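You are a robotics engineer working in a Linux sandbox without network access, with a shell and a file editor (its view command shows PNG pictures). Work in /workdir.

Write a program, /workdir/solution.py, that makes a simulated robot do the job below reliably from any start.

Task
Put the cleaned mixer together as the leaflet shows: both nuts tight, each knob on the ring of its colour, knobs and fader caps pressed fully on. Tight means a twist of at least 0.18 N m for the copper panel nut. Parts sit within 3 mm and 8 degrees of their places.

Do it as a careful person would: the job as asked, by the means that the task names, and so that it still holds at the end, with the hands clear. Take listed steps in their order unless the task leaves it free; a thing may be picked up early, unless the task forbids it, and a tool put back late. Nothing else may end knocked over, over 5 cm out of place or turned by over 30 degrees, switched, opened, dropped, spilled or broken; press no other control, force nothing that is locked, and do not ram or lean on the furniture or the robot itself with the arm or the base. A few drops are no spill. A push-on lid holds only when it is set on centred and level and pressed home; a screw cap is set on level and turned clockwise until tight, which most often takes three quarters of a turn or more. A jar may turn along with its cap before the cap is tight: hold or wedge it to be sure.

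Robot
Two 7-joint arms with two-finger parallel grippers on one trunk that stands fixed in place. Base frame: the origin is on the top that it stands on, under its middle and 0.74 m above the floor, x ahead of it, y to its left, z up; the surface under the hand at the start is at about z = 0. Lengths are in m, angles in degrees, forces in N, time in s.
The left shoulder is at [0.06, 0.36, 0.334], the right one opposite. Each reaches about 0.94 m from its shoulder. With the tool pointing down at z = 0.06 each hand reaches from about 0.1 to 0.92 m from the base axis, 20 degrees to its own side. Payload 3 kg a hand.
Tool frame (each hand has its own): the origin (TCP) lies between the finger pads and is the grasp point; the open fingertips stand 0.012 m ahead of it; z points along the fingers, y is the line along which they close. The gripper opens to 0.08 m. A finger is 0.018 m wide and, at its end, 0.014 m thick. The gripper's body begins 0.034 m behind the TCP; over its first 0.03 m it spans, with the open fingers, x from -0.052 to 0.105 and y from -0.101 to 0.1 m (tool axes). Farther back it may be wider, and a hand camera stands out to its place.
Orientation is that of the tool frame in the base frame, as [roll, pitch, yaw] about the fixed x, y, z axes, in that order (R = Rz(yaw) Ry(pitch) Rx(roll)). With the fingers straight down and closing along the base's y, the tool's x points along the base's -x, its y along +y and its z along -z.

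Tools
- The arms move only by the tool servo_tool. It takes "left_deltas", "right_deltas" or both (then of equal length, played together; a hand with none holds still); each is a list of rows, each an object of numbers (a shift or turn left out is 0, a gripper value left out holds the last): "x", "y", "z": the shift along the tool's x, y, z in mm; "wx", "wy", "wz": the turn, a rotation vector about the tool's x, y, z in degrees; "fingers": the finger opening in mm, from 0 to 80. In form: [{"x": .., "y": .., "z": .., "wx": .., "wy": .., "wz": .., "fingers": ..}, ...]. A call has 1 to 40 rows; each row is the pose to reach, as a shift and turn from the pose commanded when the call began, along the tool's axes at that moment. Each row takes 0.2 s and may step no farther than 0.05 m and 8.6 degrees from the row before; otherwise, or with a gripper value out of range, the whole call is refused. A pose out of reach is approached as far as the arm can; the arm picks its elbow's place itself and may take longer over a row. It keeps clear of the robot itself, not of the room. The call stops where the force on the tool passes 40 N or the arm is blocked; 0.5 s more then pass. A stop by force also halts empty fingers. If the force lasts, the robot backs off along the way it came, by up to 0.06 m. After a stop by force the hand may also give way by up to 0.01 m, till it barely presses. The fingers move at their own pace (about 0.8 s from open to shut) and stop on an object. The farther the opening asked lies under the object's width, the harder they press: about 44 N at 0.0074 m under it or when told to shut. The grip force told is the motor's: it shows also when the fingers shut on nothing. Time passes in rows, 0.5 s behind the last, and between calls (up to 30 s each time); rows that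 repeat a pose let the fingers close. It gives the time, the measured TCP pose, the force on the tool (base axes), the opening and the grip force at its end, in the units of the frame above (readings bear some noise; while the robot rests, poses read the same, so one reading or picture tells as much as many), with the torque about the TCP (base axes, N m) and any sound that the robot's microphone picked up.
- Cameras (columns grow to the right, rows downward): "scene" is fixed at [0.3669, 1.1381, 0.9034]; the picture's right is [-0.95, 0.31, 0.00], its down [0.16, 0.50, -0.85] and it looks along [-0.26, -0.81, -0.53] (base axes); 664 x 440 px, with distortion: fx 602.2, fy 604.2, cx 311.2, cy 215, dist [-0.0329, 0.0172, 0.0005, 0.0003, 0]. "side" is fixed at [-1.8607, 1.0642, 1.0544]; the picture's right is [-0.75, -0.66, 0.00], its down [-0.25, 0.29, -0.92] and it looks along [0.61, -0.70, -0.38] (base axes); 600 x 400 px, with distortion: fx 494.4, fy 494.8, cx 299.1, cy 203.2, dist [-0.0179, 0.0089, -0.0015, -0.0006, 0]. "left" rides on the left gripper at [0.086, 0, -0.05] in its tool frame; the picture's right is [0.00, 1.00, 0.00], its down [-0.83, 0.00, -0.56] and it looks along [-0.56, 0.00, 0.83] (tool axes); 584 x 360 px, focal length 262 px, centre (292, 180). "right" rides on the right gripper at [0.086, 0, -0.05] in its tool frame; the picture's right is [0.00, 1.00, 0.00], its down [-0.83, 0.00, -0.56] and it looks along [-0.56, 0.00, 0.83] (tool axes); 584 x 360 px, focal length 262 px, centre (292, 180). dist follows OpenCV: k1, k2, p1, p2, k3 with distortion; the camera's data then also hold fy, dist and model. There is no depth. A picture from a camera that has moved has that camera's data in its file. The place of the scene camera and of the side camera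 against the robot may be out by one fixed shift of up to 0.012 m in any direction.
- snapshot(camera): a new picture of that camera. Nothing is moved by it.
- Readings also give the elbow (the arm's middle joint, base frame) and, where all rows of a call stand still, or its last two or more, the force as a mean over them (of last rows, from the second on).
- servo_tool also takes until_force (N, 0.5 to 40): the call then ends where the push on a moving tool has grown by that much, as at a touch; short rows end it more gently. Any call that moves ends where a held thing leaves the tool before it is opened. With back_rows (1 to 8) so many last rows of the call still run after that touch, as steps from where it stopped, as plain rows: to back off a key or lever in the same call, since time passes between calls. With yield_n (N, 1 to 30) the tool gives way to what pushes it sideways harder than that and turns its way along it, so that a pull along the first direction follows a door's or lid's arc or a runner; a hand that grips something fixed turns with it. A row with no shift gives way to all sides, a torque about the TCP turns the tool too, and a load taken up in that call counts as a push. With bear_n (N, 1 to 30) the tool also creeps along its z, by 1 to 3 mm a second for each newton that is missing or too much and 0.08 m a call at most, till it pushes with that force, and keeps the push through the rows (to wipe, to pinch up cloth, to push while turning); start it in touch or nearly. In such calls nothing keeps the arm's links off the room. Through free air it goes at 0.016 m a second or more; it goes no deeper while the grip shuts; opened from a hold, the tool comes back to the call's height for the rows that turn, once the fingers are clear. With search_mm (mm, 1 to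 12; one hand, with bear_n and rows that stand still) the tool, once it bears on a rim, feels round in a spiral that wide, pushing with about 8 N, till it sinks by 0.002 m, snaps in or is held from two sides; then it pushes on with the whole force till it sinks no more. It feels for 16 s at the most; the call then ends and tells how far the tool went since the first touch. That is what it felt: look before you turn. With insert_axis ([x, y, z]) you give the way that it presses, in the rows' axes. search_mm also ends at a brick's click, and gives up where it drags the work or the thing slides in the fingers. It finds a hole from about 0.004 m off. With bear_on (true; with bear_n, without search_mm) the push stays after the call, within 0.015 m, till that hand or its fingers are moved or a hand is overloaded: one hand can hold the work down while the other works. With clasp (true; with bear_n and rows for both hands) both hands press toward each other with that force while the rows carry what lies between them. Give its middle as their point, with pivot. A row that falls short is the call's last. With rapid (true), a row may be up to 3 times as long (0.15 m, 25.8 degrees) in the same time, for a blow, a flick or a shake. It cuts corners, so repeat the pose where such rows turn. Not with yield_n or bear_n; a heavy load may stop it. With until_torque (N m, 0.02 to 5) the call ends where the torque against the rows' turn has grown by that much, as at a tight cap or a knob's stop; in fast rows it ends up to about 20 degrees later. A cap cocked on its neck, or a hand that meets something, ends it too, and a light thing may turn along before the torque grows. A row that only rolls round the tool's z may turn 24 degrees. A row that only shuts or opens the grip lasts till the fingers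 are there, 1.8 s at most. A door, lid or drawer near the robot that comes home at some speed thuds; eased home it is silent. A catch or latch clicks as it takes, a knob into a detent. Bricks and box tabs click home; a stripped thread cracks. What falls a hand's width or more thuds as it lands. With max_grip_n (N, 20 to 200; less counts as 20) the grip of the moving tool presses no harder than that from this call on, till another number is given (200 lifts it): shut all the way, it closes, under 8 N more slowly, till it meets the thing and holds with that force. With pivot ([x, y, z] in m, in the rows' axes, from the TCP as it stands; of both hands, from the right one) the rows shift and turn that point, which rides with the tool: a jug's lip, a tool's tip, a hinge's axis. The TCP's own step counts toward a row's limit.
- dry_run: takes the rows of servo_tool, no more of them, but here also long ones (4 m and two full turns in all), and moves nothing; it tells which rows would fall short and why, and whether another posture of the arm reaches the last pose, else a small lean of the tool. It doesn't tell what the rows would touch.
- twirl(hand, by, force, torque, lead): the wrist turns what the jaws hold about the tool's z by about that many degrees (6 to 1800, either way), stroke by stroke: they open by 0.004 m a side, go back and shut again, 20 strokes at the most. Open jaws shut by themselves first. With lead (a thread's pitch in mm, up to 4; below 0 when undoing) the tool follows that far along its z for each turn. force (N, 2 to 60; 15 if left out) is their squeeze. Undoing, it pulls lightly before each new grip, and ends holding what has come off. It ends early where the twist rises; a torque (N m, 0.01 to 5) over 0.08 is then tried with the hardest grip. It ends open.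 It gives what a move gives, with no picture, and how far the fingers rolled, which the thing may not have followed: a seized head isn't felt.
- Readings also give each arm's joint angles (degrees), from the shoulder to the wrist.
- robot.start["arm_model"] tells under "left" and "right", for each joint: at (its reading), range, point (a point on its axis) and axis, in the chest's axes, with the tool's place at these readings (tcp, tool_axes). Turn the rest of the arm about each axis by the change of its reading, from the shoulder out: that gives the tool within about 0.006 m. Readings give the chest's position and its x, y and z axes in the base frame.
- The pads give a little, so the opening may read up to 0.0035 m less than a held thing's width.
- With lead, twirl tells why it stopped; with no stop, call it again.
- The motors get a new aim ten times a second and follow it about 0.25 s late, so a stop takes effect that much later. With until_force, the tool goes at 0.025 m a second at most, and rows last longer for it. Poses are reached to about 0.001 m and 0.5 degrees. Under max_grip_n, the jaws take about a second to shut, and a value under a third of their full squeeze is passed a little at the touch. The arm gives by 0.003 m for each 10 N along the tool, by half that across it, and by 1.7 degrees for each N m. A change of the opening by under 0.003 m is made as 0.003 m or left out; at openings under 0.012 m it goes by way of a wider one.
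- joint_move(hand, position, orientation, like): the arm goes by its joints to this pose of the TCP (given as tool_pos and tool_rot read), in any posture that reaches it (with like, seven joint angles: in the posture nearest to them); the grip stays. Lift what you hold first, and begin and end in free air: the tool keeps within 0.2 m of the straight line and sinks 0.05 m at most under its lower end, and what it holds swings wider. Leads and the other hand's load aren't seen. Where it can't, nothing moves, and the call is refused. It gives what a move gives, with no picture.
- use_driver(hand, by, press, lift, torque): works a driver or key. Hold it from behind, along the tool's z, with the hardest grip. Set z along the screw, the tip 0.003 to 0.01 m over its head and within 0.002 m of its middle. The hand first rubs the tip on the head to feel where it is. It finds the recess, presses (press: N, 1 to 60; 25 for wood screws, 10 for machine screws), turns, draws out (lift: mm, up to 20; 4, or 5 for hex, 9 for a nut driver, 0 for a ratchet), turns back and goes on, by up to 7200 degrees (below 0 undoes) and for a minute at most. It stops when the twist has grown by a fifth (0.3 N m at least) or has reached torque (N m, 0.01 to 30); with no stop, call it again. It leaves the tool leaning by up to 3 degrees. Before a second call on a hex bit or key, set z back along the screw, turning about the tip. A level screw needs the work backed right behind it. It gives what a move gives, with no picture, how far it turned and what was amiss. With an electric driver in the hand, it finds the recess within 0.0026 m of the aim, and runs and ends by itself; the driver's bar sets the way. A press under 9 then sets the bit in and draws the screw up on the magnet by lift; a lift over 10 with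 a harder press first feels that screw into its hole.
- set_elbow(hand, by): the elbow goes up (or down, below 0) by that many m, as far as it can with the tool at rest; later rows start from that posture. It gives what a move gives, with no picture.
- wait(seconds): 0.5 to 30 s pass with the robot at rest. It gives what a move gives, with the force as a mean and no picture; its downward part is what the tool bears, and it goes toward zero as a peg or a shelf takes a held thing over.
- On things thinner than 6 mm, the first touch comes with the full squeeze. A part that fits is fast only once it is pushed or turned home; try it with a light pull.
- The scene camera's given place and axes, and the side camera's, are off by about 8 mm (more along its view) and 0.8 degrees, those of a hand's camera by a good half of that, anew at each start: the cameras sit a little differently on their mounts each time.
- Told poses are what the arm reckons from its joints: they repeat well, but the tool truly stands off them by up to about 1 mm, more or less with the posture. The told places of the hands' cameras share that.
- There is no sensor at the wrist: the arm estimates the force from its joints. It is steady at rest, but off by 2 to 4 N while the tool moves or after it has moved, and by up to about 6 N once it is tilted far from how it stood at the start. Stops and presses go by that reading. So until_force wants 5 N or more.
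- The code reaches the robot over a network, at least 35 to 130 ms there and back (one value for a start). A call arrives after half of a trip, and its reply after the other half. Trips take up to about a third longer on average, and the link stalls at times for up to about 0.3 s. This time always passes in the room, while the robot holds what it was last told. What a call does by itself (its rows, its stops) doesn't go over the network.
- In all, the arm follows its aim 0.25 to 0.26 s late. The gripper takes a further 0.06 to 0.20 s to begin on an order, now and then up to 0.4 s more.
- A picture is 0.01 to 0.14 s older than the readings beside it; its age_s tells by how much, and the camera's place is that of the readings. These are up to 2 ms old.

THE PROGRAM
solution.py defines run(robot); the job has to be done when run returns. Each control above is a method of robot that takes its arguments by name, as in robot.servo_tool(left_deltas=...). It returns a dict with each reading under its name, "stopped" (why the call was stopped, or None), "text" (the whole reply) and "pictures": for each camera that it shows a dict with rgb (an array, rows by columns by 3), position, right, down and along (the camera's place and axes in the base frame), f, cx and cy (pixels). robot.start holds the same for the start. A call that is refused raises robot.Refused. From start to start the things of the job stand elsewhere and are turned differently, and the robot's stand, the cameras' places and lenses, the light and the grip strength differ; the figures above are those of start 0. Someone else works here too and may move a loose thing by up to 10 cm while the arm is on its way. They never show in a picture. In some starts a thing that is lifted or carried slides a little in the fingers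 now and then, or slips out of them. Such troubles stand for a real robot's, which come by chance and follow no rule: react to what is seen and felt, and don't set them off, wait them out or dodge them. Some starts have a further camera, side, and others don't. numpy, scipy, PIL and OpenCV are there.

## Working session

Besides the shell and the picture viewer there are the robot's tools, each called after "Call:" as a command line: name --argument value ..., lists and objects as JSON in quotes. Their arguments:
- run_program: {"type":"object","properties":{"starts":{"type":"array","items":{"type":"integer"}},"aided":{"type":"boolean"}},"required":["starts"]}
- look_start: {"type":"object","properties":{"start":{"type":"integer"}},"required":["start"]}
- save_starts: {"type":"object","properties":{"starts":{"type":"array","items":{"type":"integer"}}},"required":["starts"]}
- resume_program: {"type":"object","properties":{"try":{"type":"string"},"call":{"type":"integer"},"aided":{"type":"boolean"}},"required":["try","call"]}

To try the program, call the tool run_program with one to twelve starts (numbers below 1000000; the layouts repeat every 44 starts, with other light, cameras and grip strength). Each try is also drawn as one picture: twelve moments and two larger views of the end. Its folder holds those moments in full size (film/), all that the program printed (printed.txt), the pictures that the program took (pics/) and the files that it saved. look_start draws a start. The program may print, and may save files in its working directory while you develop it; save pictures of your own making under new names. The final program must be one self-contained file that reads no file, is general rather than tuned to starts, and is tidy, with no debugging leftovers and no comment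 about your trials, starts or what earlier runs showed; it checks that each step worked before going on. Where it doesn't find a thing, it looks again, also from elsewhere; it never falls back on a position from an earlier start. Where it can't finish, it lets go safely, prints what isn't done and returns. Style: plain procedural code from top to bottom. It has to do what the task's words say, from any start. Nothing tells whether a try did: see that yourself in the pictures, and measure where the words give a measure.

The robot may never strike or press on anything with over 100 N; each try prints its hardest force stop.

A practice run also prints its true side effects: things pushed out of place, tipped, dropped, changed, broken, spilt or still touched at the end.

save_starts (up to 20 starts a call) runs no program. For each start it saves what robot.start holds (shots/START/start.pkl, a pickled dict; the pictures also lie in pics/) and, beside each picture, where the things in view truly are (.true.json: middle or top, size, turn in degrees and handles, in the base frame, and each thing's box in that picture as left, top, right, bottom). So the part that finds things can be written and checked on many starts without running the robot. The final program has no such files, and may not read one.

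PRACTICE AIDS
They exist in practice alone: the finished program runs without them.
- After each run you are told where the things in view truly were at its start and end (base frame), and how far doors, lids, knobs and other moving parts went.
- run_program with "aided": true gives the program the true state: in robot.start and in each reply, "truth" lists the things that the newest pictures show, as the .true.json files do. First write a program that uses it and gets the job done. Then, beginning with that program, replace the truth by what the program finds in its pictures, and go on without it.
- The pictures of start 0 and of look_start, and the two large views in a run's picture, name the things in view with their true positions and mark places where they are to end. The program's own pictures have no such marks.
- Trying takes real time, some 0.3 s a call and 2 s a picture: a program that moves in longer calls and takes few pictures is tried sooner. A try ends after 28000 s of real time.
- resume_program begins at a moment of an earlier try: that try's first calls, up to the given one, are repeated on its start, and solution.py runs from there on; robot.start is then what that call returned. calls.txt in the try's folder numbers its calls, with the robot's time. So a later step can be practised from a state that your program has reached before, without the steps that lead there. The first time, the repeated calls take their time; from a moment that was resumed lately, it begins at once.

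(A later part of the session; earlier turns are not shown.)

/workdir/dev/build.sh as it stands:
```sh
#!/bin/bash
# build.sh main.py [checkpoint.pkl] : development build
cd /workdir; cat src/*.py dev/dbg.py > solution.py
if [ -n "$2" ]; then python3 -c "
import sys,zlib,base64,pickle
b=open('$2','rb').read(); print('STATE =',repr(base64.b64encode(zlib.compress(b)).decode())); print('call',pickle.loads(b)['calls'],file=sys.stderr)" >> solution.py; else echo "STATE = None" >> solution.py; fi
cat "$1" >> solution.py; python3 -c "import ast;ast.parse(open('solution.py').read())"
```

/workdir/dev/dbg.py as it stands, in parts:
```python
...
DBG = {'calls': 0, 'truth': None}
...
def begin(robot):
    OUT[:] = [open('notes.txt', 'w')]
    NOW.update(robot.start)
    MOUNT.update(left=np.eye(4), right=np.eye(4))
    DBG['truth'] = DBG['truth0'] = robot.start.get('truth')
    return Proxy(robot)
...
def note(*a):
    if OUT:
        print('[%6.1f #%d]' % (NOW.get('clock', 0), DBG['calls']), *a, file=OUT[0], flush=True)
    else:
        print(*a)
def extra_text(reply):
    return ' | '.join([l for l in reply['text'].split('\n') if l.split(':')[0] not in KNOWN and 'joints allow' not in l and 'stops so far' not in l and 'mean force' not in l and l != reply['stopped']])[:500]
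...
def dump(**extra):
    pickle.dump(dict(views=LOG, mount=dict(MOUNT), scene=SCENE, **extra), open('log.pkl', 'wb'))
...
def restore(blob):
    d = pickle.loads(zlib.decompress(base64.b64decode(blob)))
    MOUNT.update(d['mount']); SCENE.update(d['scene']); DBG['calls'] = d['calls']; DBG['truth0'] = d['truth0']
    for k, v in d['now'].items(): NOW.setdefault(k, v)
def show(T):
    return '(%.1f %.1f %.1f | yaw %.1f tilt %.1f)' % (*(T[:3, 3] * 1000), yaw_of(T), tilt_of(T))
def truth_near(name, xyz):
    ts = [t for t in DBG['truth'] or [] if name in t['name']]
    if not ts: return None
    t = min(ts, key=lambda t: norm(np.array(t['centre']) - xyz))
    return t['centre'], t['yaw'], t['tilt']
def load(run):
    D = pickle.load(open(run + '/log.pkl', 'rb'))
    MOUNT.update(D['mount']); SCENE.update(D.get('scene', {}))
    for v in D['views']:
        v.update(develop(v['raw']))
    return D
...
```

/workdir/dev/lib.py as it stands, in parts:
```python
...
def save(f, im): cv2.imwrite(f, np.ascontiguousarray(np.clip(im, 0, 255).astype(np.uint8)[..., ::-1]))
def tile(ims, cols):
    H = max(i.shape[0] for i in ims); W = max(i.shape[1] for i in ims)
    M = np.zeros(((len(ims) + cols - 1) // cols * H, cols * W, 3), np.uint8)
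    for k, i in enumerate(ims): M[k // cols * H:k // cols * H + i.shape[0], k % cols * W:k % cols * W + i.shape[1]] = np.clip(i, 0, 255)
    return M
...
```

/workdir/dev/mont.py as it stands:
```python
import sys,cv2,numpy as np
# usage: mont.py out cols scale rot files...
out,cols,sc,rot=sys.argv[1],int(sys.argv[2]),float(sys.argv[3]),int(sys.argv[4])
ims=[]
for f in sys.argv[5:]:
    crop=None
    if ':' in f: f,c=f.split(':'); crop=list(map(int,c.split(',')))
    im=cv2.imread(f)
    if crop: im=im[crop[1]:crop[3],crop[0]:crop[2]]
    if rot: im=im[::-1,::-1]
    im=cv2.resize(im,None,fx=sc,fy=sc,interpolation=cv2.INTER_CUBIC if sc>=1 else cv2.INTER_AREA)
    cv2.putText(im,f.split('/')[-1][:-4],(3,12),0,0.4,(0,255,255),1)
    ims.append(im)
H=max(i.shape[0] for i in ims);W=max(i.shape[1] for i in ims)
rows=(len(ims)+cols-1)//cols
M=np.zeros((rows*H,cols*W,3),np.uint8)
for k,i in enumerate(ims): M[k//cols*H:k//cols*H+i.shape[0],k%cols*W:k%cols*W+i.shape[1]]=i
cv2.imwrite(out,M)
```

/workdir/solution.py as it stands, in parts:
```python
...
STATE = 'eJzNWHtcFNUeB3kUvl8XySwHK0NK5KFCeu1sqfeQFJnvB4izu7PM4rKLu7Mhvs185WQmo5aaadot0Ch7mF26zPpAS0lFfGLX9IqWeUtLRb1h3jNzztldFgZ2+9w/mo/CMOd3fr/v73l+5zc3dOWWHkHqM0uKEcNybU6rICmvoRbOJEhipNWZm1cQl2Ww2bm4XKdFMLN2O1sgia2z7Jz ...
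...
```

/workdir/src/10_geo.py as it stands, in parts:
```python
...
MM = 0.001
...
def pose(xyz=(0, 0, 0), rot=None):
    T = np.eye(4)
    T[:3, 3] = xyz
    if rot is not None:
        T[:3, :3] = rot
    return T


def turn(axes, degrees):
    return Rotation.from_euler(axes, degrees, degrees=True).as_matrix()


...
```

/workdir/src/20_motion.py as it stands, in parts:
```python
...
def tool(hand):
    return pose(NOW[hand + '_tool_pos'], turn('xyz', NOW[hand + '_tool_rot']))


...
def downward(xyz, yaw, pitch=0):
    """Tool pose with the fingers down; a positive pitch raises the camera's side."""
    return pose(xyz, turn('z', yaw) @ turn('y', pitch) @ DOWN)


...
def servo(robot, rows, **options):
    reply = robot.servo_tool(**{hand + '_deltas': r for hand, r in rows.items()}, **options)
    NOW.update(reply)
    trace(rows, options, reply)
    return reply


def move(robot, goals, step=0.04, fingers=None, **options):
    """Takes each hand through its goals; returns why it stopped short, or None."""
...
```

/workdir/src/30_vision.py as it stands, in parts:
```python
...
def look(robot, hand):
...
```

```bash
cd /workdir && cat runs/009_start3/notes.txt | cut -c1-330 | head -70; python3 -c "
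import pickle
d=pickle.load(open('shots/0/start.pkl','rb')); print(d['arm_model']['right'])"
```

```text
[ 165.3 #108]   servo ['left'] 14 {'until_force': 8} stopped: None pos [242.3 -10.4  26.6] F [2.3, 0.3, -0.2] M [-0.2, 0.21, 0.01] w 0.0396 0.1
[ 166.8 #109] picked None 0.0227 26.8 (242.3 -10.4 26.6 | yaw 120.2 tilt 179.9)
[ 175.1 #116]   servo ['left'] 15 {'until_force': 6} stopped: row 8 (left hand): touch pos [480.5  91.6  75.1] F [3.1, -0.6, 1.3] M [-0.09, 0.29, -0.04] w 0.0227 26.4
[ 175.1 #116] rest (480.5 91.6 75.1 | yaw -179.7 tilt 179.8) goal (480.5 91.4 70.1 | yaw -179.6 tilt 179.6)
[ 180.2 #118]   servo ['left'] 3 {'bear_n': 5, 'search_mm': 3} stopped: row 3 (left hand): it sank and bears again, or is held from two sides pos [480.6  91.6  75. ] F [2.6, -0.2, 1.6] M [-0.09, 0.24, -0.05] w 0.0227 26.6
[ 180.2 #118]    text: the left tool went since the first touch: [0.0, 0.0, 0.0]
[ 180.2 #118] (480.6 91.6 75.0 | yaw -179.2 tilt 179.6)
[ 180.2 #118] CHECKPOINT nutset
[ 187.3 #119]   twirl {'hand': 'left', 'by': 90, 'lead': 1, 'torque': 0.25} stopped: None pos [480.4  91.5  74.8] F [4.2, 1.6, 0.5] M [-0.24, 0.36, -0.03] w 0.0359 q [3.5, 22.5, 26.1, 136.4, -23.9, 24.9, -39.7] fingers rolled: 90.0 | strokes: 2
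[ 187.3 #119] (480.4 91.5 74.8 | yaw 90.6 tilt 179.7)
[ 216.0 #121]   twirl {'hand': 'left', 'by': 400, 'lead': 1, 'torque': 0.25} stopped: None pos [480.4  91.8  73.4] F [1.6, 1.3, 0.2] M [-0.2, 0.15, -0.18] w 0.0359 q [-3.2, 24.4, 32.2, 135.6, -30.8, 26.6, -75.1] fingers rolled: 400.0 | strokes: 4
[ 216.0 #121] (480.4 91.8 73.4 | yaw 50.3 tilt 179.5) ([0.48, 0.092, 0.066], 95.0, 0)
[ 244.7 #123]   twirl {'hand': 'left', 'by': 400, 'lead': 1, 'torque': 0.25} stopped: None pos [480.7  91.6  72.6] F [3.5, 0.6, -0.7] M [0.04, 0.36, -0.05] w 0.0359 q [-10.1, 26.9, 38.5, 135.0, -37.8, 28.4, -110.4] fingers rolled: 400.0 | strokes: 4
[ 244.7 #123] (480.7 91.6 72.6 | yaw 10.1 tilt 179.4) ([0.48, 0.092, 0.065], 55.0, 0)
[ 273.3 #125]   twirl {'hand': 'left', 'by': 400, 'lead': 1, 'torque': 0.25} stopped: None pos [479.4  91.8  71.5] F [3.1, -0.8, 0.9] M [-0.04, 0.25, -0.05] w 0.0359 q [-16.7, 30.0, 44.7, 134.4, -45.0, 31.0, -145.6] fingers rolled: 400.0 | strokes: 4
[ 273.3 #125] (479.4 91.8 71.5 | yaw -30.0 tilt 179.2) ([0.48, 0.092, 0.064], 15.0, 0)
[ 274.9 #128] ([0.48, 0.092, 0.064], 15.0, 0)
[ 274.9 #128] CHECKPOINT knobs
[ 286.9 #132]   servo ['left'] 13 {'until_force': 8} stopped: None pos [ 275.9 -154.1   30.2] F [3.2, 2.3, 3.0] M [-0.31, 0.24, 0.07] w 0.0359 0.1
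[ 288.2 #133] picked None 0.0152 26.8 (275.8 -154.1 30.2 | yaw 120.0 tilt 179.9)
[ 298.4 #140]   servo ['left'] 21 {'until_force': 6} stopped: row 19 (left hand): touch pos [453.6  -0.1  75.8] F [0.7, 2.1, 3.3] M [-0.11, 0.11, 0.13] w 0.0152 26.7
[ 298.4 #140] rest (453.6 -0.1 75.8 | yaw -179.6 tilt 179.4) goal (453.2 0.2 72.5 | yaw -179.6 tilt 179.6)
[ 300.1 #142]   servo ['left'] 5 {'bear_n': 8} stopped: None pos [453.7  -0.1  75.8] F [-0.5, 3.4, 7.2] M [-0.11, 0.14, 0.14] w 0.0152 27.0
[ 300.1 #142] 8 (453.7 -0.1 75.8 | yaw -179.6 tilt 179.4)
[ 301.6 #143]   servo ['left'] 5 {'bear_n': 15} stopped: None pos [453.7  -0.2  75.4] F [-1.1, 4.9, 15.7] M [-0.14, 0.08, 0.16] w 0.0152 27.3
[ 301.6 #143] 15 (453.7 -0.2 75.4 | yaw -179.6 tilt 179.3)
[ 303.2 #144]   servo ['left'] 5 {'bear_n': 22} stopped: None pos [453.6  -0.   74.8] F [-6.1, 8.6, 23.9] M [-0.03, 0.08, 0.22] w 0.0151 26.9
[ 303.2 #144]    text: heard: snap
[ 303.2 #144] 22 (453.6 -0.0 74.8 | yaw -179.7 tilt 179.4)
[ 304.7 #145]   servo ['left'] 5 {'bear_n': 30} stopped: None pos [453.8  -0.2  74.8] F [-8.6, 10.9, 31.3] M [-0.01, 0.07, 0.21] w 0.0151 27.2
[ 304.7 #145] 30 (453.8 -0.2 74.8 | yaw -179.7 tilt 179.3)
[ 308.5 #149] ([0.453, 0.0, 0.065], -120.0, 0)
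[ 315.1 #152]   servo ['left'] 14 {'until_force': 8} stopped: None pos [259.1 -71.1  30.3] F [3.1, 1.0, 1.0] M [-0.23, 0.31, 0.03] w 0.0352 0.1
[ 316.5 #153] picked None 0.0152 27.1 (259.1 -71.1 30.3 | yaw 119.9 tilt 179.8)
[ 324.4 #160]   servo ['left'] 21 {'until_force': 6} stopped: row 7 (left hand): touch pos [454.6  54.8  86.8] F [1.2, -0.7, 0.3] M [-0.06, 0.14, -0.03] w 0.0152 26.4
[ 324.4 #160] rest (454.6 54.8 86.8 | yaw -179.3 tilt 179.7) goal (454.3 55.2 72.8 | yaw -179.6 tilt 179.6)
[ 329.0 #162]   servo ['left'] 5 {'bear_n': 8, 'search_mm': 3} stopped: row 5 (left hand): it sank and bears again, or is held from two sides pos [453.6  56.1  76.2] F [1.7, -0.2, 2.2] M [0.0, 0.13, -0.02] w 0.0152 27.3
[ 329.0 #162]    text: the left tool went since the first touch: [-0.0012, 0.0012, -0.0104]
[ 329.0 #162] 8 (453.6 56.1 76.2 | yaw -179.4 tilt 179.3)
[ 335.9 #163]   servo ['left'] 5 {'bear_n': 15, 'search_mm': 3} stopped: row 5 (left hand): it sank and bears again, or is held from two sides pos [451.2  54.5  76. ] F [1.2, 1.5, 6.5] M [-0.25, 0.12, -0.12] w 0.0151 26.9
[ 335.9 #163]    text: the left tool went since the first touch: [-0.0024, -0.0012, 0.0001]
[ 335.9 #163] 15 (451.2 54.5 76.0 | yaw -179.4 tilt 178.4)
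[ 342.1 #164]   servo ['left'] 5 {'bear_n': 22, 'search_mm': 3} stopped: row 5 (left hand): it sank and bears again, or is held from two sides pos [452.2  54.5  75. ] F [3.1, 2.5, -0.2] M [-0.22, 0.11, -0.05] w 0.0151 26.9
[ 342.1 #164]    text: the left tool went since the first touch: [0.0007, 0.0001, -0.0009] | heard: snap
[ 342.1 #164] 22 (452.2 54.5 75.0 | yaw -179.3 tilt 178.2)
[ 349.0 #165]   servo ['left'] 5 {'bear_n': 30, 'search_mm': 3} stopped: row 5 (left hand): it sank and bears again, or is held from two sides pos [450.8  54.9  74.7] F [1.1, 0.2, 0.1] M [-0.16, -0.05, -0.18] w 0.015 27.1
[ 349.0 #165]    text: the left tool went since the first touch: [-0.0013, 0.0006, 0.0]
[ 349.0 #165] 30 (450.8 54.9 74.7 | yaw -179.2 tilt 177.6)
[ 351.6 #169] ([0.452, 0.055, 0.065], -16.0, 0)
[ 359.0 #172]   servo ['left'] 13 {'until_force': 8} stopped: None pos [ 269.5 -302.4   28.7] F [3.9, 0.7, 1.9] M [0.03, 0.37, 0.06] w 0.04 0.1
[ 360.7 #173] picked None 0.0135 26.9 (269.5 -302.4 28.7 | yaw 104.0 tilt 179.8)
[ 370.9 #180]   servo ['left'] 22 {'until_force': 6} stopped: row 17 (left hand): touch pos [375.3  -0.7  74.4] F [0.9, 0.0, 3.1] M [0.03, 0.17, 0.14] w 0.0135 27.0
[ 370.9 #180] rest (375.3 -0.7 74.4 | yaw -179.4 tilt 179.5) goal (375.2 -0.4 70.2 | yaw -179.6 tilt 179.6)
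[ 372.5 #182]   servo ['left'] 5 {'bear_n': 8} stopped: None pos [375.8  -1.   74.2] F [0.6, 0.8, 8.0] M [0.04, 0.19, 0.14] w 0.0135 27.5
[ 372.5 #182] 8 (375.8 -1.0 74.2 | yaw -179.4 tilt 179.4)
[ 374.1 #183]   servo ['left'] 5 {'bear_n': 15} stopped: None pos [376.1  -1.1  73.8] F [-3.0, 4.1, 18.9] M [0.05, 0.2, 0.12] w 0.0135 27.0
[ 374.1 #183] 15 (376.1 -1.1 73.8 | yaw -179.4 tilt 179.4)
[ 375.6 #184]   servo ['left'] 5 {'bear_n': 22} stopped: None pos [375.9  -1.   73.2] F [-5.0, 6.0, 24.1] M [0.05, 0.26, 0.05] w 0.0135 26.6
[ 375.6 #184]    text: heard: snap
[ 375.6 #184] 22 (375.9 -1.0 73.2 | yaw -179.4 tilt 179.5)
[ 377.2 #185]   servo ['left'] 5 {'bear_n': 30} stopped: None pos [375.9  -1.1  73.2] F [-6.2, 7.6, 29.6] M [0.08, 0.29, 0.07] w 0.0135 26.9
[ 377.2 #185] 30 (375.9 -1.1 73.2 | yaw -179.4 tilt 179.4)
[ 380.2 #188] ([0.376, -0.001, 0.064], -89.0, 0)
{'at': [1.05, -1.38, 1.04, 124.09, 0.09, 57.31, 2.07], 'range': [[-164.0, 164.0], [-99.0, 99.0], [-164.0, 164.0], [6.0, 174.0], [-164.0, 164.0], [-33.0, 179.0], [-209.0, 119.0]], 'point': [[0.06, -0.36, 0.0], [0.06, -0.36, 0.0], [0.0524, -0.3601, 0.3159], [0.1348, -0.3571, 0.3179], [0.5023, -0.3438, 0.1798], [0.5023, -0.3438, 0.1798], [0.5901, -0.3405, 0.0727]], 'axis': [[0.0, 0.0, 1.0], [-0.0184, 0.9998, 0.0], [-0.024, -0.0004, 0.9997], [-0.0365, 0.9993, -0.0004], [0.8408, 0.0305, -0.5405], [-0.0357, 0.9994, 0.0009], [-0.0005, 0.0009, -1.0]], 'slides': [False, False, False, False, False, False, False], 'tcp': [0.5901, -0.3404, -0.0273], 'tool_axes': [[-1.0, 0.0004, 0.0005], [0.0004, 1.0, 0.0009], [-0.0005, 0.0009, -1.0]]}
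```

```bash
cd /workdir && cat > dev/m3.py <<'E'
def grip(robot, hand, width, **options):
    servo(robot, {hand: [{'fingers': float(width / MM)}] * 2}, **options)

def mech(robot):
    hand = 'left'
    DBG['verbose'] = True
    T = tool(hand)
    move(robot, {hand: pose(T[:3, 3], turn('z', 90) @ T[:3, :3])})
    for k in range(4):
        r = robot.twirl(hand=hand, by=720, lead=1, torque=0.26); note(show(tool(hand)), truth_near('nut', T[:3, 3]), {k: v for k, v in r.items() if k.split('_')[0] not in ('left', 'right') and k not in ('text', 'pictures', 'truth')}); look(robot, hand)
        if 'twist' in extra_text(r) or r['stopped']: break
    for tq in (0.22, 0.3, 0.45, 0.7):
        T = tool(hand)
        move(robot, {hand: pose(T[:3, 3], downward((0, 0, 0), 30)[:3, :3])})
        grip(robot, hand, 0, max_grip_n=200); robot.wait(seconds=1)
        r = servo(robot, {hand: [{'wz': 1.5 * (i + 1)} for i in range(30)]}, until_torque=tq); note(tq, show(tool(hand)), truth_near('nut', T[:3, 3]))
        robot.wait(seconds=1)
        grip(robot, hand, 0.036)
        look(robot, hand)
        note([t for t in DBG['truth'] if 'nut' in t['name']])

def run(robot):
    robot = begin(robot)
    try:
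        restore(STATE); mech(robot)
    except Exception:
        note(traceback.format_exc()); print(traceback.format_exc()[-300:])
    finally:
        dump()
E
dev/build.sh dev/m3.py runs/009_start3/cp_knobs.pkl; sed -n 120,130p runs/009_start3/calls.txt | cut -c1-150
```

```text
120 187.3 s snapshot
121 216.0 s twirl
122 216.1 s snapshot
123 244.7 s twirl
124 244.8 s snapshot
125 273.3 s twirl
126 273.4 s snapshot
127 274.9 s servo_tool
128 275.0 s snapshot
129 279.3 s servo_tool
130 283.7 s servo_toolcall 128
```

Call:
resume_program --try "009_start3" --call 126 --aided true

```text
start 3: the program ran to its end; ended at 409 s after 34 calls; force stops 0; side effects: none; picture: runs/011_start3/film.png
truly, at the start (base frame, m): channel card middle [0.42, -0.17, 0.031], turned -90.0 degrees; channel card middle [0.398, -0.258, 0.031], turned 85.0 degrees; channel card middle [0.364, -0.375, 0.031], turned 81.0 degrees; mixer panel middle [0.41, 0.26, 0.04], turned -90.0 degrees; copper panel nut middle [0.242, -0.01, 0.019], turned 162.0 degrees; copper panel nut middle [0.181, 0.219, 0.007], turned 116.0 degrees; blue knob middle [0.276, -0.154, 0.021], turned 179.0 degrees; white knob middle [0.24, 0.063, 0.021], turned -166.0 degrees; fader cap middle [0.212, -0.276, 0.02], turned -29.0 degrees; blue knob middle [0.259, -0.071, 0.021], turned -74.0 degrees; white knob middle [0.221, 0.303, 0.021], turned 118.0 degrees; fader cap middle [0.269, -0.302, 0.02], turned -166.0 degrees; blue knob middle [0.174, -0.109, 0.009], turned -97.0 degrees; white knob middle [0.178, -0.047, 0.009], turned -150.0 degrees; fader cap middle [0.195, -0.174, 0.007], turned 103.0 degrees; mixer leaflet middle [0.635, -0.034, 0.133], turned -89.0 degrees
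truly, at the end (base frame, m): channel card middle [0.414, 0.056, 0.049], turned -90.0 degrees; channel card middle [0.415, 0.002, 0.049], turned -90.0 degrees; channel card middle [0.393, -0.195, 0.031], turned -20.0 degrees; mixer panel middle [0.415, 0.001, 0.068], turned -89.0 degrees; copper panel nut middle [0.48, 0.093, 0.062], turned -146.0 degrees; copper panel nut middle [0.181, 0.219, 0.007], turned 116.0 degrees; white knob middle [0.24, 0.063, 0.021], turned -167.0 degrees; fader cap middle [0.212, -0.276, 0.02], turned -29.0 degrees; blue knob middle [0.259, -0.071, 0.021], turned -74.0 degrees; white knob middle [0.221, 0.303, 0.021], turned 118.0 degrees; blue knob middle [0.174, -0.109, 0.009], turned -97.0 degrees; white knob middle [0.178, -0.047, 0.009], turned -150.0 degrees; fader cap middle [0.195, -0.174, 0.007], turned 103.0 degrees; mixer case middle [0.415, 0.001, 0.037], turned -90.0 degrees; brown job board middle [0.365, 0.0, 0.012], turned -90.0 degrees; mixer leaflet middle [0.635, -0.034, 0.133], turned -89.0 degrees
```

```bash
cd /workdir && cut -c1-420 runs/011_start3/notes.txt
```

```text
[ 276.7 #129]   servo ['left'] 14 {} stopped: None pos [479.9  92.   71.8] F [2.7, 0.5, 1.1] M [-0.05, 0.21, -0.14] w 0.0359 0.0
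[ 325.5 #130]   twirl {'hand': 'left', 'by': 720, 'lead': 1, 'torque': 0.26} stopped: None pos [479.7  92.   70. ] F [3.5, 0.5, 1.3] M [-0.06, 0.23, -0.11] w 0.0359 q [-0.9, 24.5, 30.1, 135.2, -27.1, 27.2, -68.6] fingers rolled: 720.0 | strokes: 6
[ 325.5 #130] (479.7 92.0 70.0 | yaw 59.7 tilt 178.7) ([0.48, 0.092, 0.062], 15.0, 0) {'stopped': None, 'clock': 325.5, 'chest position': [-0.0, -0.0002, 0.3339], 'chest axes': [[1.0, 0.0, 0.0], [0.0, 1.0, 0.0], [0.0, 0.0, 1.0]], 'fingers rolled': 720.0, 'strokes': 6}
[ 352.0 #132]   twirl {'hand': 'left', 'by': 720, 'lead': 1, 'torque': 0.26} stopped: the twist at the wrist rose to the torque asked for pos [479.3  91.9  70.3] F [4.8, 1.0, 2.4] M [-0.18, 0.47, -0.07] w 0.0357 q [-8.8, 27.0, 37.5, 134.4, -34.3, 29.6, -105.1] fingers rolled: 221.0 | strokes: 4 | stopped: the twist at the wrist rose to the torque asked for
[ 352.0 #132] (479.3 91.9 70.3 | yaw 18.2 tilt 178.4) ([0.48, 0.092, 0.062], -144.0, 0) {'stopped': 'the twist at the wrist rose to the torque asked for', 'clock': 352.0, 'chest position': [-0.0, -0.0002, 0.3339], 'chest axes': [[1.0, 0.0, 0.0], [0.0, 1.0, 0.0], [0.0, 0.0, 1.0]], 'fingers rolled': 221.0, 'strokes': 4}
[ 355.4 #134]   servo ['left'] 14 {} stopped: None pos [479.2  92.5  70.1] F [2.1, -1.5, 0.3] M [0.2, 0.15, -0.1] w 0.0357 0.0
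[ 358.6 #135]   servo ['left'] 13 {} stopped: None pos [479.8  91.   70.8] F [2.0, 2.1, -0.4] M [-0.25, 0.23, -0.2] w 0.0357 0.1
[ 359.7 #136]   servo ['left'] 2 {'max_grip_n': 200} stopped: None pos [479.4  91.9  70.5] F [0.4, 4.6, 1.6] M [-0.13, 0.4, -0.14] w 0.0231 27.0
[ 361.3 #137]   wait {'seconds': 1} stopped: None pos [479.5  91.9  70.5] F [0.9, 4.4, 0.7] M [-0.12, 0.36, -0.1] w 0.0231 q [30.5, 20.4, 1.8, 137.2, -1.5, 22.4, 63.6] 
[ 364.4 #138]   servo ['left'] 30 {'until_torque': 0.22} stopped: row 9 (left hand): the torque grew by the amount asked pos [479.4  92.   70.5] F [3.1, -0.8, 1.1] M [0.13, 0.3, -0.2] w 0.0227 26.8
[ 364.4 #138] 0.22 (479.4 92.0 70.5 | yaw -161.3 tilt 179.8) ([0.48, 0.092, 0.062], -144.0, 0)
[ 366.1 #139]   wait {'seconds': 1} stopped: None pos [479.4  92.   70.5] F [2.9, -1.2, 1.2] M [0.25, 0.32, -0.03] w 0.0227 q [28.3, 20.5, 3.8, 137.1, -3.3, 22.6, 53.9] 
[ 367.2 #140]   servo ['left'] 2 {} stopped: None pos [479.4  92.   70.5] F [3.2, -1.1, 0.9] M [0.1, 0.31, -0.1] w 0.0357 0.1
[ 367.2 #141] [{'name': 'copper panel nut', 'centre': [0.48, 0.092, 0.062], 'size': [0.024, 0.024, 0.014], 'yaw': -144.0, 'tilt': 0, 'foot_top_z': [0.055, 0.069]}, {'name': 'copper panel nut', 'centre': [0.181, 0.219, 0.007], 'size': [0.024, 0.024, 0.014], 'yaw': 116.0, 'tilt': 0, 'foot_top_z': [0.0, 0.014]}]
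[ 368.4 #142]   servo ['left'] 3 {} stopped: None pos [479.4  92.   70.3] F [1.7, 1.1, 2.3] M [-0.18, 0.08, -0.07] w 0.0357 0.1
[ 369.6 #143]   servo ['left'] 2 {'max_grip_n': 200} stopped: None pos [479.5  92.   70.3] F [1.4, 1.0, 3.1] M [-0.06, 0.07, -0.12] w 0.0231 26.3
[ 371.1 #144]   wait {'seconds': 1} stopped: None pos [479.5  92.   70.3] F [1.9, 1.1, 2.7] M [-0.25, -0.03, -0.16] w 0.0231 q [30.5, 20.5, 1.8, 137.2, -1.3, 22.5, 63.6] 
[ 374.3 #145]   servo ['left'] 30 {'until_torque': 0.3} stopped: row 9 (left hand): the torque grew by the amount asked pos [479.7  92.2  70.3] F [2.2, 0.5, 0.5] M [-0.21, 0.28, -0.01] w 0.0227 27.4
[ 374.3 #145] 0.3 (479.7 92.2 70.3 | yaw -161.2 tilt 179.8) ([0.48, 0.092, 0.062], -144.0, 0)
[ 375.8 #146]   wait {'seconds': 1} stopped: None pos [479.7  92.2  70.3] F [2.1, 0.3, 0.6] M [0.02, 0.27, 0.05] w 0.0227 q [28.2, 20.5, 3.8, 137.1, -3.2, 22.5, 53.8] 
[ 377.0 #147]   servo ['left'] 2 {} stopped: None pos [479.7  92.2  70.3] F [2.1, 0.4, 0.4] M [-0.12, 0.26, -0.02] w 0.0357 0.0
[ 377.0 #148] [{'name': 'copper panel nut', 'centre': [0.48, 0.092, 0.062], 'size': [0.024, 0.024, 0.014], 'yaw': -144.0, 'tilt': 0, 'foot_top_z': [0.055, 0.069]}, {'name': 'copper panel nut', 'centre': [0.181, 0.219, 0.007], 'size': [0.024, 0.024, 0.014], 'yaw': 116.0, 'tilt': 0, 'foot_top_z': [0.0, 0.014]}]
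[ 378.2 #149]   servo ['left'] 3 {} stopped: None pos [479.8  92.2  70.1] F [2.4, -0.5, 0.9] M [-0.04, 0.15, -0.1] w 0.0357 0.0
[ 379.5 #150]   servo ['left'] 2 {'max_grip_n': 200} stopped: None pos [479.9  92.3  70.1] F [2.7, -0.5, 1.3] M [-0.19, 0.05, -0.15] w 0.0231 27.4
[ 381.1 #151]   wait {'seconds': 1} stopped: None pos [479.9  92.3  70.1] F [3.5, -0.6, 1.2] M [0.0, 0.25, -0.14] w 0.0231 q [30.4, 20.5, 1.9, 137.2, -1.3, 22.4, 63.1] 
[ 391.2 #152]   servo ['left'] 30 {'until_torque': 0.45} stopped: None pos [479.9  92.3  70.1] F [-0.6, 0.1, 1.3] M [-0.28, 0.09, 0.01] w 0.0227 26.3
[ 391.2 #152] 0.45 (479.9 92.3 70.1 | yaw 165.6 tilt 180.0) ([0.48, 0.092, 0.062], -145.0, 0)
[ 392.8 #153]   wait {'seconds': 1} stopped: None pos [480.   92.4  70.1] F [-0.6, 0.2, 1.0] M [0.0, -0.07, -0.02] w 0.0227 q [21.4, 20.9, 9.9, 137.0, -9.0, 22.6, 24.3] 
[ 393.9 #154]   servo ['left'] 2 {} stopped: None pos [480.   92.4  70.1] F [-0.4, 1.1, 0.9] M [-0.17, 0.05, -0.18] w 0.0357 0.1
[ 393.9 #155] [{'name': 'copper panel nut', 'centre': [0.48, 0.092, 0.062], 'size': [0.024, 0.024, 0.014], 'yaw': -145.0, 'tilt': 0, 'foot_top_z': [0.055, 0.069]}, {'name': 'copper panel nut', 'centre': [0.181, 0.219, 0.007], 'size': [0.024, 0.024, 0.014], 'yaw': 116.0, 'tilt': 0, 'foot_top_z': [0.0, 0.014]}]
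[ 396.1 #156]   servo ['left'] 8 {} stopped: None pos [479.6  92.3  70.1] F [2.0, 2.2, 0.3] M [-0.26, 0.16, -0.1] w 0.0357 0.1
[ 397.3 #157]   servo ['left'] 2 {'max_grip_n': 200} stopped: None pos [479.6  92.3  70. ] F [1.9, 2.4, 0.4] M [-0.3, 0.12, -0.03] w 0.0231 27.3
[ 398.9 #158]   wait {'seconds': 1} stopped: None pos [479.7  92.3  70. ] F [2.7, 2.5, 0.7] M [-0.2, 0.26, -0.2] w 0.0231 q [31.1, 20.5, 1.3, 137.2, -1.4, 22.3, 63.7] 
[ 406.2 #159]   servo ['left'] 30 {'until_torque': 0.7} stopped: None pos [480.1  92.4  70. ] F [2.4, 1.4, 2.2] M [-0.3, 0.33, 0.15] w 0.0227 27.6
[ 406.2 #159] 0.7 (480.1 92.4 70.0 | yaw 165.5 tilt 179.8) ([0.48, 0.092, 0.062], -146.0, 0)
[ 407.9 #160]   wait {'seconds': 1} stopped: None pos [480.1  92.4  70. ] F [2.7, 1.7, 2.4] M [-0.31, 0.3, -0.01] w 0.0227 q [21.7, 20.9, 9.6, 137.1, -9.1, 22.3, 24.4] 
[ 409.0 #161]   servo ['left'] 2 {} stopped: None pos [479.3  92.8  70. ] F [1.5, 1.3, 1.2] M [-0.17, 0.12, -0.04] w 0.0357 0.0
[ 409.0 #162] [{'name': 'copper panel nut', 'centre': [0.48, 0.093, 0.062], 'size': [0.024, 0.024, 0.014], 'yaw': -146.0, 'tilt': 0, 'foot_top_z': [0.055, 0.069]}, {'name': 'copper panel nut', 'centre': [0.181, 0.219, 0.007], 'size': [0.024, 0.024, 0.014], 'yaw': 116.0, 'tilt': 0, 'foot_top_z': [0.0, 0.014]}]
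```

```bash
cd /workdir && cat > dev/m3.py <<'E'
def grip(robot, hand, width, **options):
    servo(robot, {hand: [{'fingers': float(width / MM)}] * 2}, **options)

def mech(robot):
    hand = 'left'
    T = tool(hand)
    for tq in (0.05, 0.1, 0.15, 0.2, 0.25):
        move(robot, {hand: pose(T[:3, 3], downward((0, 0, 0), 30)[:3, :3])})
        r = servo(robot, {hand: [{'wz': 1.5 * (i + 1)} for i in range(24)]}, until_torque=tq)
    move(robot, {hand: pose(T[:3, 3], downward((0, 0, 0), 60)[:3, :3])})
    for tq in (0.07, 0.07, 0.12, 0.18, 0.26, 0.35, 0.5, 0.9):
        r = robot.twirl(hand=hand, by=1000 if tq < 0.1 else 100, lead=1, torque=tq); look(robot, hand); note(tq, truth_near('nut', T[:3, 3]))
        move(robot, {hand: pose(tool(hand)[:3, 3], downward((0, 0, 0), 50)[:3, :3])})

def run(robot):
    robot = begin(robot)
    try:
        restore(STATE); mech(robot)
    except Exception:
        note(traceback.format_exc()); print(traceback.format_exc()[-300:])
    finally:
        dump()
E
dev/build.sh dev/m3.py runs/009_start3/cp_knobs.pkl
```

```text
call 128
```

Call:
resume_program --try "009_start3" --call 126 --aided true

```text
start 3: the program ran to its end; ended at 463 s after 36 calls; force stops 0; side effects: none; picture: runs/012_start3/film.png
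truly, at the start (base frame, m): channel card middle [0.42, -0.17, 0.031], turned -90.0 degrees; channel card middle [0.398, -0.258, 0.031], turned 85.0 degrees; channel card middle [0.364, -0.375, 0.031], turned 81.0 degrees; mixer panel middle [0.41, 0.26, 0.04], turned -90.0 degrees; copper panel nut middle [0.242, -0.01, 0.019], turned 162.0 degrees; copper panel nut middle [0.181, 0.219, 0.007], turned 116.0 degrees; blue knob middle [0.276, -0.154, 0.021], turned 179.0 degrees; white knob middle [0.24, 0.063, 0.021], turned -166.0 degrees; fader cap middle [0.212, -0.276, 0.02], turned -29.0 degrees; blue knob middle [0.259, -0.071, 0.021], turned -74.0 degrees; white knob middle [0.221, 0.303, 0.021], turned 118.0 degrees; fader cap middle [0.269, -0.302, 0.02], turned -166.0 degrees; blue knob middle [0.174, -0.109, 0.009], turned -97.0 degrees; white knob middle [0.178, -0.047, 0.009], turned -150.0 degrees; fader cap middle [0.195, -0.174, 0.007], turned 103.0 degrees; mixer leaflet middle [0.635, -0.034, 0.133], turned -89.0 degrees
truly, at the end (base frame, m): channel card middle [0.414, 0.057, 0.049], turned -90.0 degrees; channel card middle [0.415, 0.002, 0.049], turned -90.0 degrees; channel card middle [0.393, -0.195, 0.031], turned -20.0 degrees; mixer panel middle [0.415, 0.001, 0.068], turned -89.0 degrees; copper panel nut middle [0.48, 0.093, 0.062], turned -140.0 degrees; copper panel nut middle [0.181, 0.219, 0.007], turned 116.0 degrees; blue knob middle [0.276, -0.154, 0.021], turned 179.0 degrees; white knob middle [0.24, 0.063, 0.021], turned -167.0 degrees; fader cap middle [0.212, -0.276, 0.02], turned -29.0 degrees; blue knob middle [0.259, -0.071, 0.021], turned -74.0 degrees; white knob middle [0.221, 0.303, 0.021], turned 118.0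 degrees; blue knob middle [0.174, -0.109, 0.009], turned -97.0 degrees; white knob middle [0.178, -0.047, 0.009], turned -150.0 degrees; fader cap middle [0.195, -0.174, 0.007], turned 103.0 degrees; mixer case middle [0.415, 0.001, 0.037], turned -90.0 degrees; brown job board middle [0.365, 0.0, 0.012], turned -90.0 degrees
```

```bash
cd /workdir && sed 's/ F \[[^]]*\]//; s/ q \[[^]]*\]//' runs/012_start3/notes.txt | cut -c1-330
```

```text
[ 282.4 #131]   servo ['left'] 24 {'until_torque': 0.05} stopped: row 3 (left hand): the torque grew by the amount asked pos [479.8  92.4  71. ] M [-0.04, 0.01, -0.06] w 0.0359 0.2
[ 284.8 #133]   servo ['left'] 24 {'until_torque': 0.1} stopped: row 3 (left hand): the torque grew by the amount asked pos [479.5  91.6  70.7] M [-0.34, 0.1, -0.03] w 0.0359 0.2
[ 286.8 #135]   servo ['left'] 24 {'until_torque': 0.15} stopped: row 3 (left hand): the torque grew by the amount asked pos [479.6  91.9  71.8] M [-0.26, 0.36, -0.12] w 0.0359 0.1
[ 293.1 #137]   servo ['left'] 24 {'until_torque': 0.2} stopped: None pos [479.6  91.5  71.6] M [-0.16, 0.12, -0.04] w 0.0359 0.1
[ 300.2 #139]   servo ['left'] 24 {'until_torque': 0.25} stopped: None pos [479.1  92.1  70.9] M [-0.23, 0.31, -0.21] w 0.0359 0.1
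[ 369.9 #141]   twirl {'hand': 'left', 'by': 1000, 'lead': 1, 'torque': 0.07} stopped: the twist at the wrist rose to the torque asked for pos [479.6  92.1  69. ] M [0.04, 0.27, -0.08] w 0.0359 fingers rolled: 854.0 | strokes: 7 | stopped: the twist at the wrist rose to the torque asked for
[ 369.9 #142] 0.07 ([0.48, 0.092, 0.062], -133.0, 0)
[ 385.8 #144]   twirl {'hand': 'left', 'by': 1000, 'lead': 1, 'torque': 0.07} stopped: the twist at the wrist rose to the torque asked for pos [479.7  92.2  68.9] M [-0.12, 0.26, -0.04] w 0.0365 fingers rolled: 1.0 | strokes: 2 | stopped: the twist at the wrist rose to the torque asked for
[ 385.8 #145] 0.07 ([0.48, 0.092, 0.062], -129.0, 0)
[ 399.7 #147]   twirl {'hand': 'left', 'by': 100, 'lead': 1, 'torque': 0.12} stopped: the twist at the wrist rose to the torque asked for pos [479.6  92.3  68.8] M [-0.11, 0.24, -0.06] w 0.0369 fingers rolled: 2.0 | strokes: 2 | stopped: the twist at the wrist rose to the torque asked for
[ 399.7 #148] 0.12 ([0.48, 0.092, 0.062], -133.0, 0)
[ 414.1 #150]   twirl {'hand': 'left', 'by': 100, 'lead': 1, 'torque': 0.18} stopped: the twist at the wrist rose to the torque asked for pos [479.4  92.3  68.8] M [-0.15, 0.18, -0.1] w 0.0369 fingers rolled: 22.0 | strokes: 2 | stopped: the twist at the wrist rose to the torque asked for
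[ 414.1 #151] 0.18 ([0.48, 0.093, 0.062], -138.0, 0)
[ 424.4 #153]   twirl {'hand': 'left', 'by': 100, 'lead': 1, 'torque': 0.26} stopped: None pos [479.7  92.8  68.7] M [0.01, 0.31, 0.02] w 0.0365 fingers rolled: 100.0 | strokes: 2
[ 424.4 #154] 0.26 ([0.48, 0.093, 0.062], -139.0, 0)
[ 436.3 #156]   twirl {'hand': 'left', 'by': 100, 'lead': 1, 'torque': 0.35} stopped: None pos [480.1  92.5  68.6] M [-0.21, 0.26, 0.05] w 0.0365 fingers rolled: 100.0 | strokes: 2
[ 436.3 #157] 0.35 ([0.48, 0.093, 0.062], -139.0, 0)
[ 447.7 #159]   twirl {'hand': 'left', 'by': 100, 'lead': 1, 'torque': 0.5} stopped: None pos [479.8  92.9  68.6] M [-0.22, 0.16, -0.1] w 0.0365 fingers rolled: 100.0 | strokes: 2
[ 447.7 #160] 0.5 ([0.48, 0.093, 0.062], -140.0, 0)
[ 459.0 #162]   twirl {'hand': 'left', 'by': 100, 'lead': 1, 'torque': 0.9} stopped: None pos [479.8  92.9  68.7] M [-0.04, 0.25, -0.05] w 0.0365 fingers rolled: 100.0 | strokes: 2
[ 459.0 #163] 0.9 ([0.48, 0.093, 0.062], -140.0, 0)
```

```bash
cd /workdir && grep twirl runs/012_start3/notes.txt | sed "s/.*'by': \([0-9]*\).* q \(\[[^]]*\]\) \(fingers rolled: [0-9.]* | strokes: [0-9]*\).*/\1 \2 \3/"; ls runs/012_start3/film; python3 dev/mont.py pics/m.png 4 0.5 0 $(ls runs/012_start3/film/*.png | head -12)
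```

```text
1000 [6.1, 23.0, 23.5, 136.3, -20.5, 24.2, -40.6] fingers rolled: 854.0 | strokes: 7
1000 [35.7, 20.7, -2.8, 137.2, 3.3, 22.2, 79.7] fingers rolled: 1.0 | strokes: 2
100 [32.1, 20.7, 0.3, 137.1, 0.3, 22.3, 64.4] fingers rolled: 2.0 | strokes: 2
100 [31.7, 20.7, 0.8, 137.3, -1.2, 21.9, 60.4] fingers rolled: 22.0 | strokes: 2
100 [15.3, 21.6, 15.2, 137.0, -14.4, 22.6, -7.3] fingers rolled: 100.0 | strokes: 2
100 [15.7, 21.6, 14.9, 136.7, -14.1, 23.0, -7.2] fingers rolled: 100.0 | strokes: 2
100 [15.7, 21.5, 14.8, 136.9, -14.0, 22.8, -7.6] fingers rolled: 100.0 | strokes: 2
100 [16.2, 21.5, 14.4, 137.0, -14.1, 22.6, -7.5] fingers rolled: 100.0 | strokes: 2
00_273s.png
01_288s.png
02_288s.png
03_370s.png
04_370s.png
05_400s.png
06_400s.png
07_424s.png
08_424s.png
09_448s.png
10_448s.png
11_463s.png
```

View /workdir/pics/m.png

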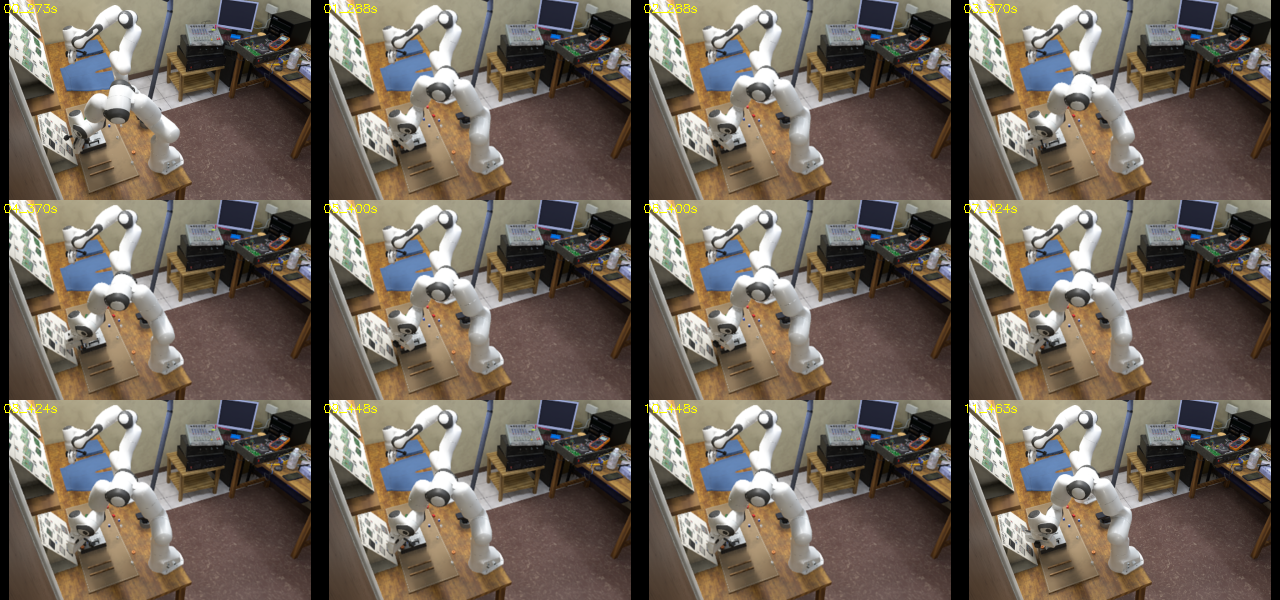

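```bash
cd /workdir && cat > dev/a18.py <<'E'
exec(open('dev/lib.py').read())
ims=[]
for r in ('008_start16','007_start0','005_start10'):
    D=load('runs/'+r)
    print(r,[(v['tag'] if isinstance(v['tag'],str) else 'p',v['hand'][0]) for v in D['views']][:16])
    vs=[v for v in D['views'] if v['tag'] in('find','survey')][:2]+[v for v in D['views'] if v['tag']=='case'][:1]
    ims+=[v['raw'] for v in vs]
save('pics/m.png',cv2.resize(tile(ims,3),None,fx=0.8,fy=0.8,interpolation=cv2.INTER_AREA))
E
python3 dev/a18.py
```

```text
008_start16 [('find', 'l'), ('calib', 'l'), ('calib', 'l'), ('calib', 'l'), ('calib', 'l'), ('case', 'l'), ('case', 'l'), ('find', 'r'), ('calib', 'r'), ('calib', 'r'), ('calib', 'r'), ('calib', 'r'), ('case', 'r'), ('case', 'r'), ('card', 'r'), ('card', 'r')]
007_start0 [('find', 'l'), ('calib', 'l'), ('calib', 'l'), ('calib', 'l'), ('calib', 'l'), ('calib', 'l'), ('case', 'l'), ('case', 'l'), ('find', 'r'), ('calib', 'r'), ('calib', 'r'), ('calib', 'r'), ('calib', 'r'), ('calib', 'r'), ('case', 'r'), ('case', 'r')]
005_start10 [('find', 'l'), ('calib', 'l'), ('calib', 'l'), ('calib', 'l'), ('calib', 'l'), ('calib', 'l'), ('survey', 'l'), ('survey', 'l'), ('survey', 'r'), ('calib', 'r'), ('calib', 'r'), ('calib', 'r'), ('calib', 'r'), ('calib', 'r'), ('p', 'r'), ('p', 'r')]
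```

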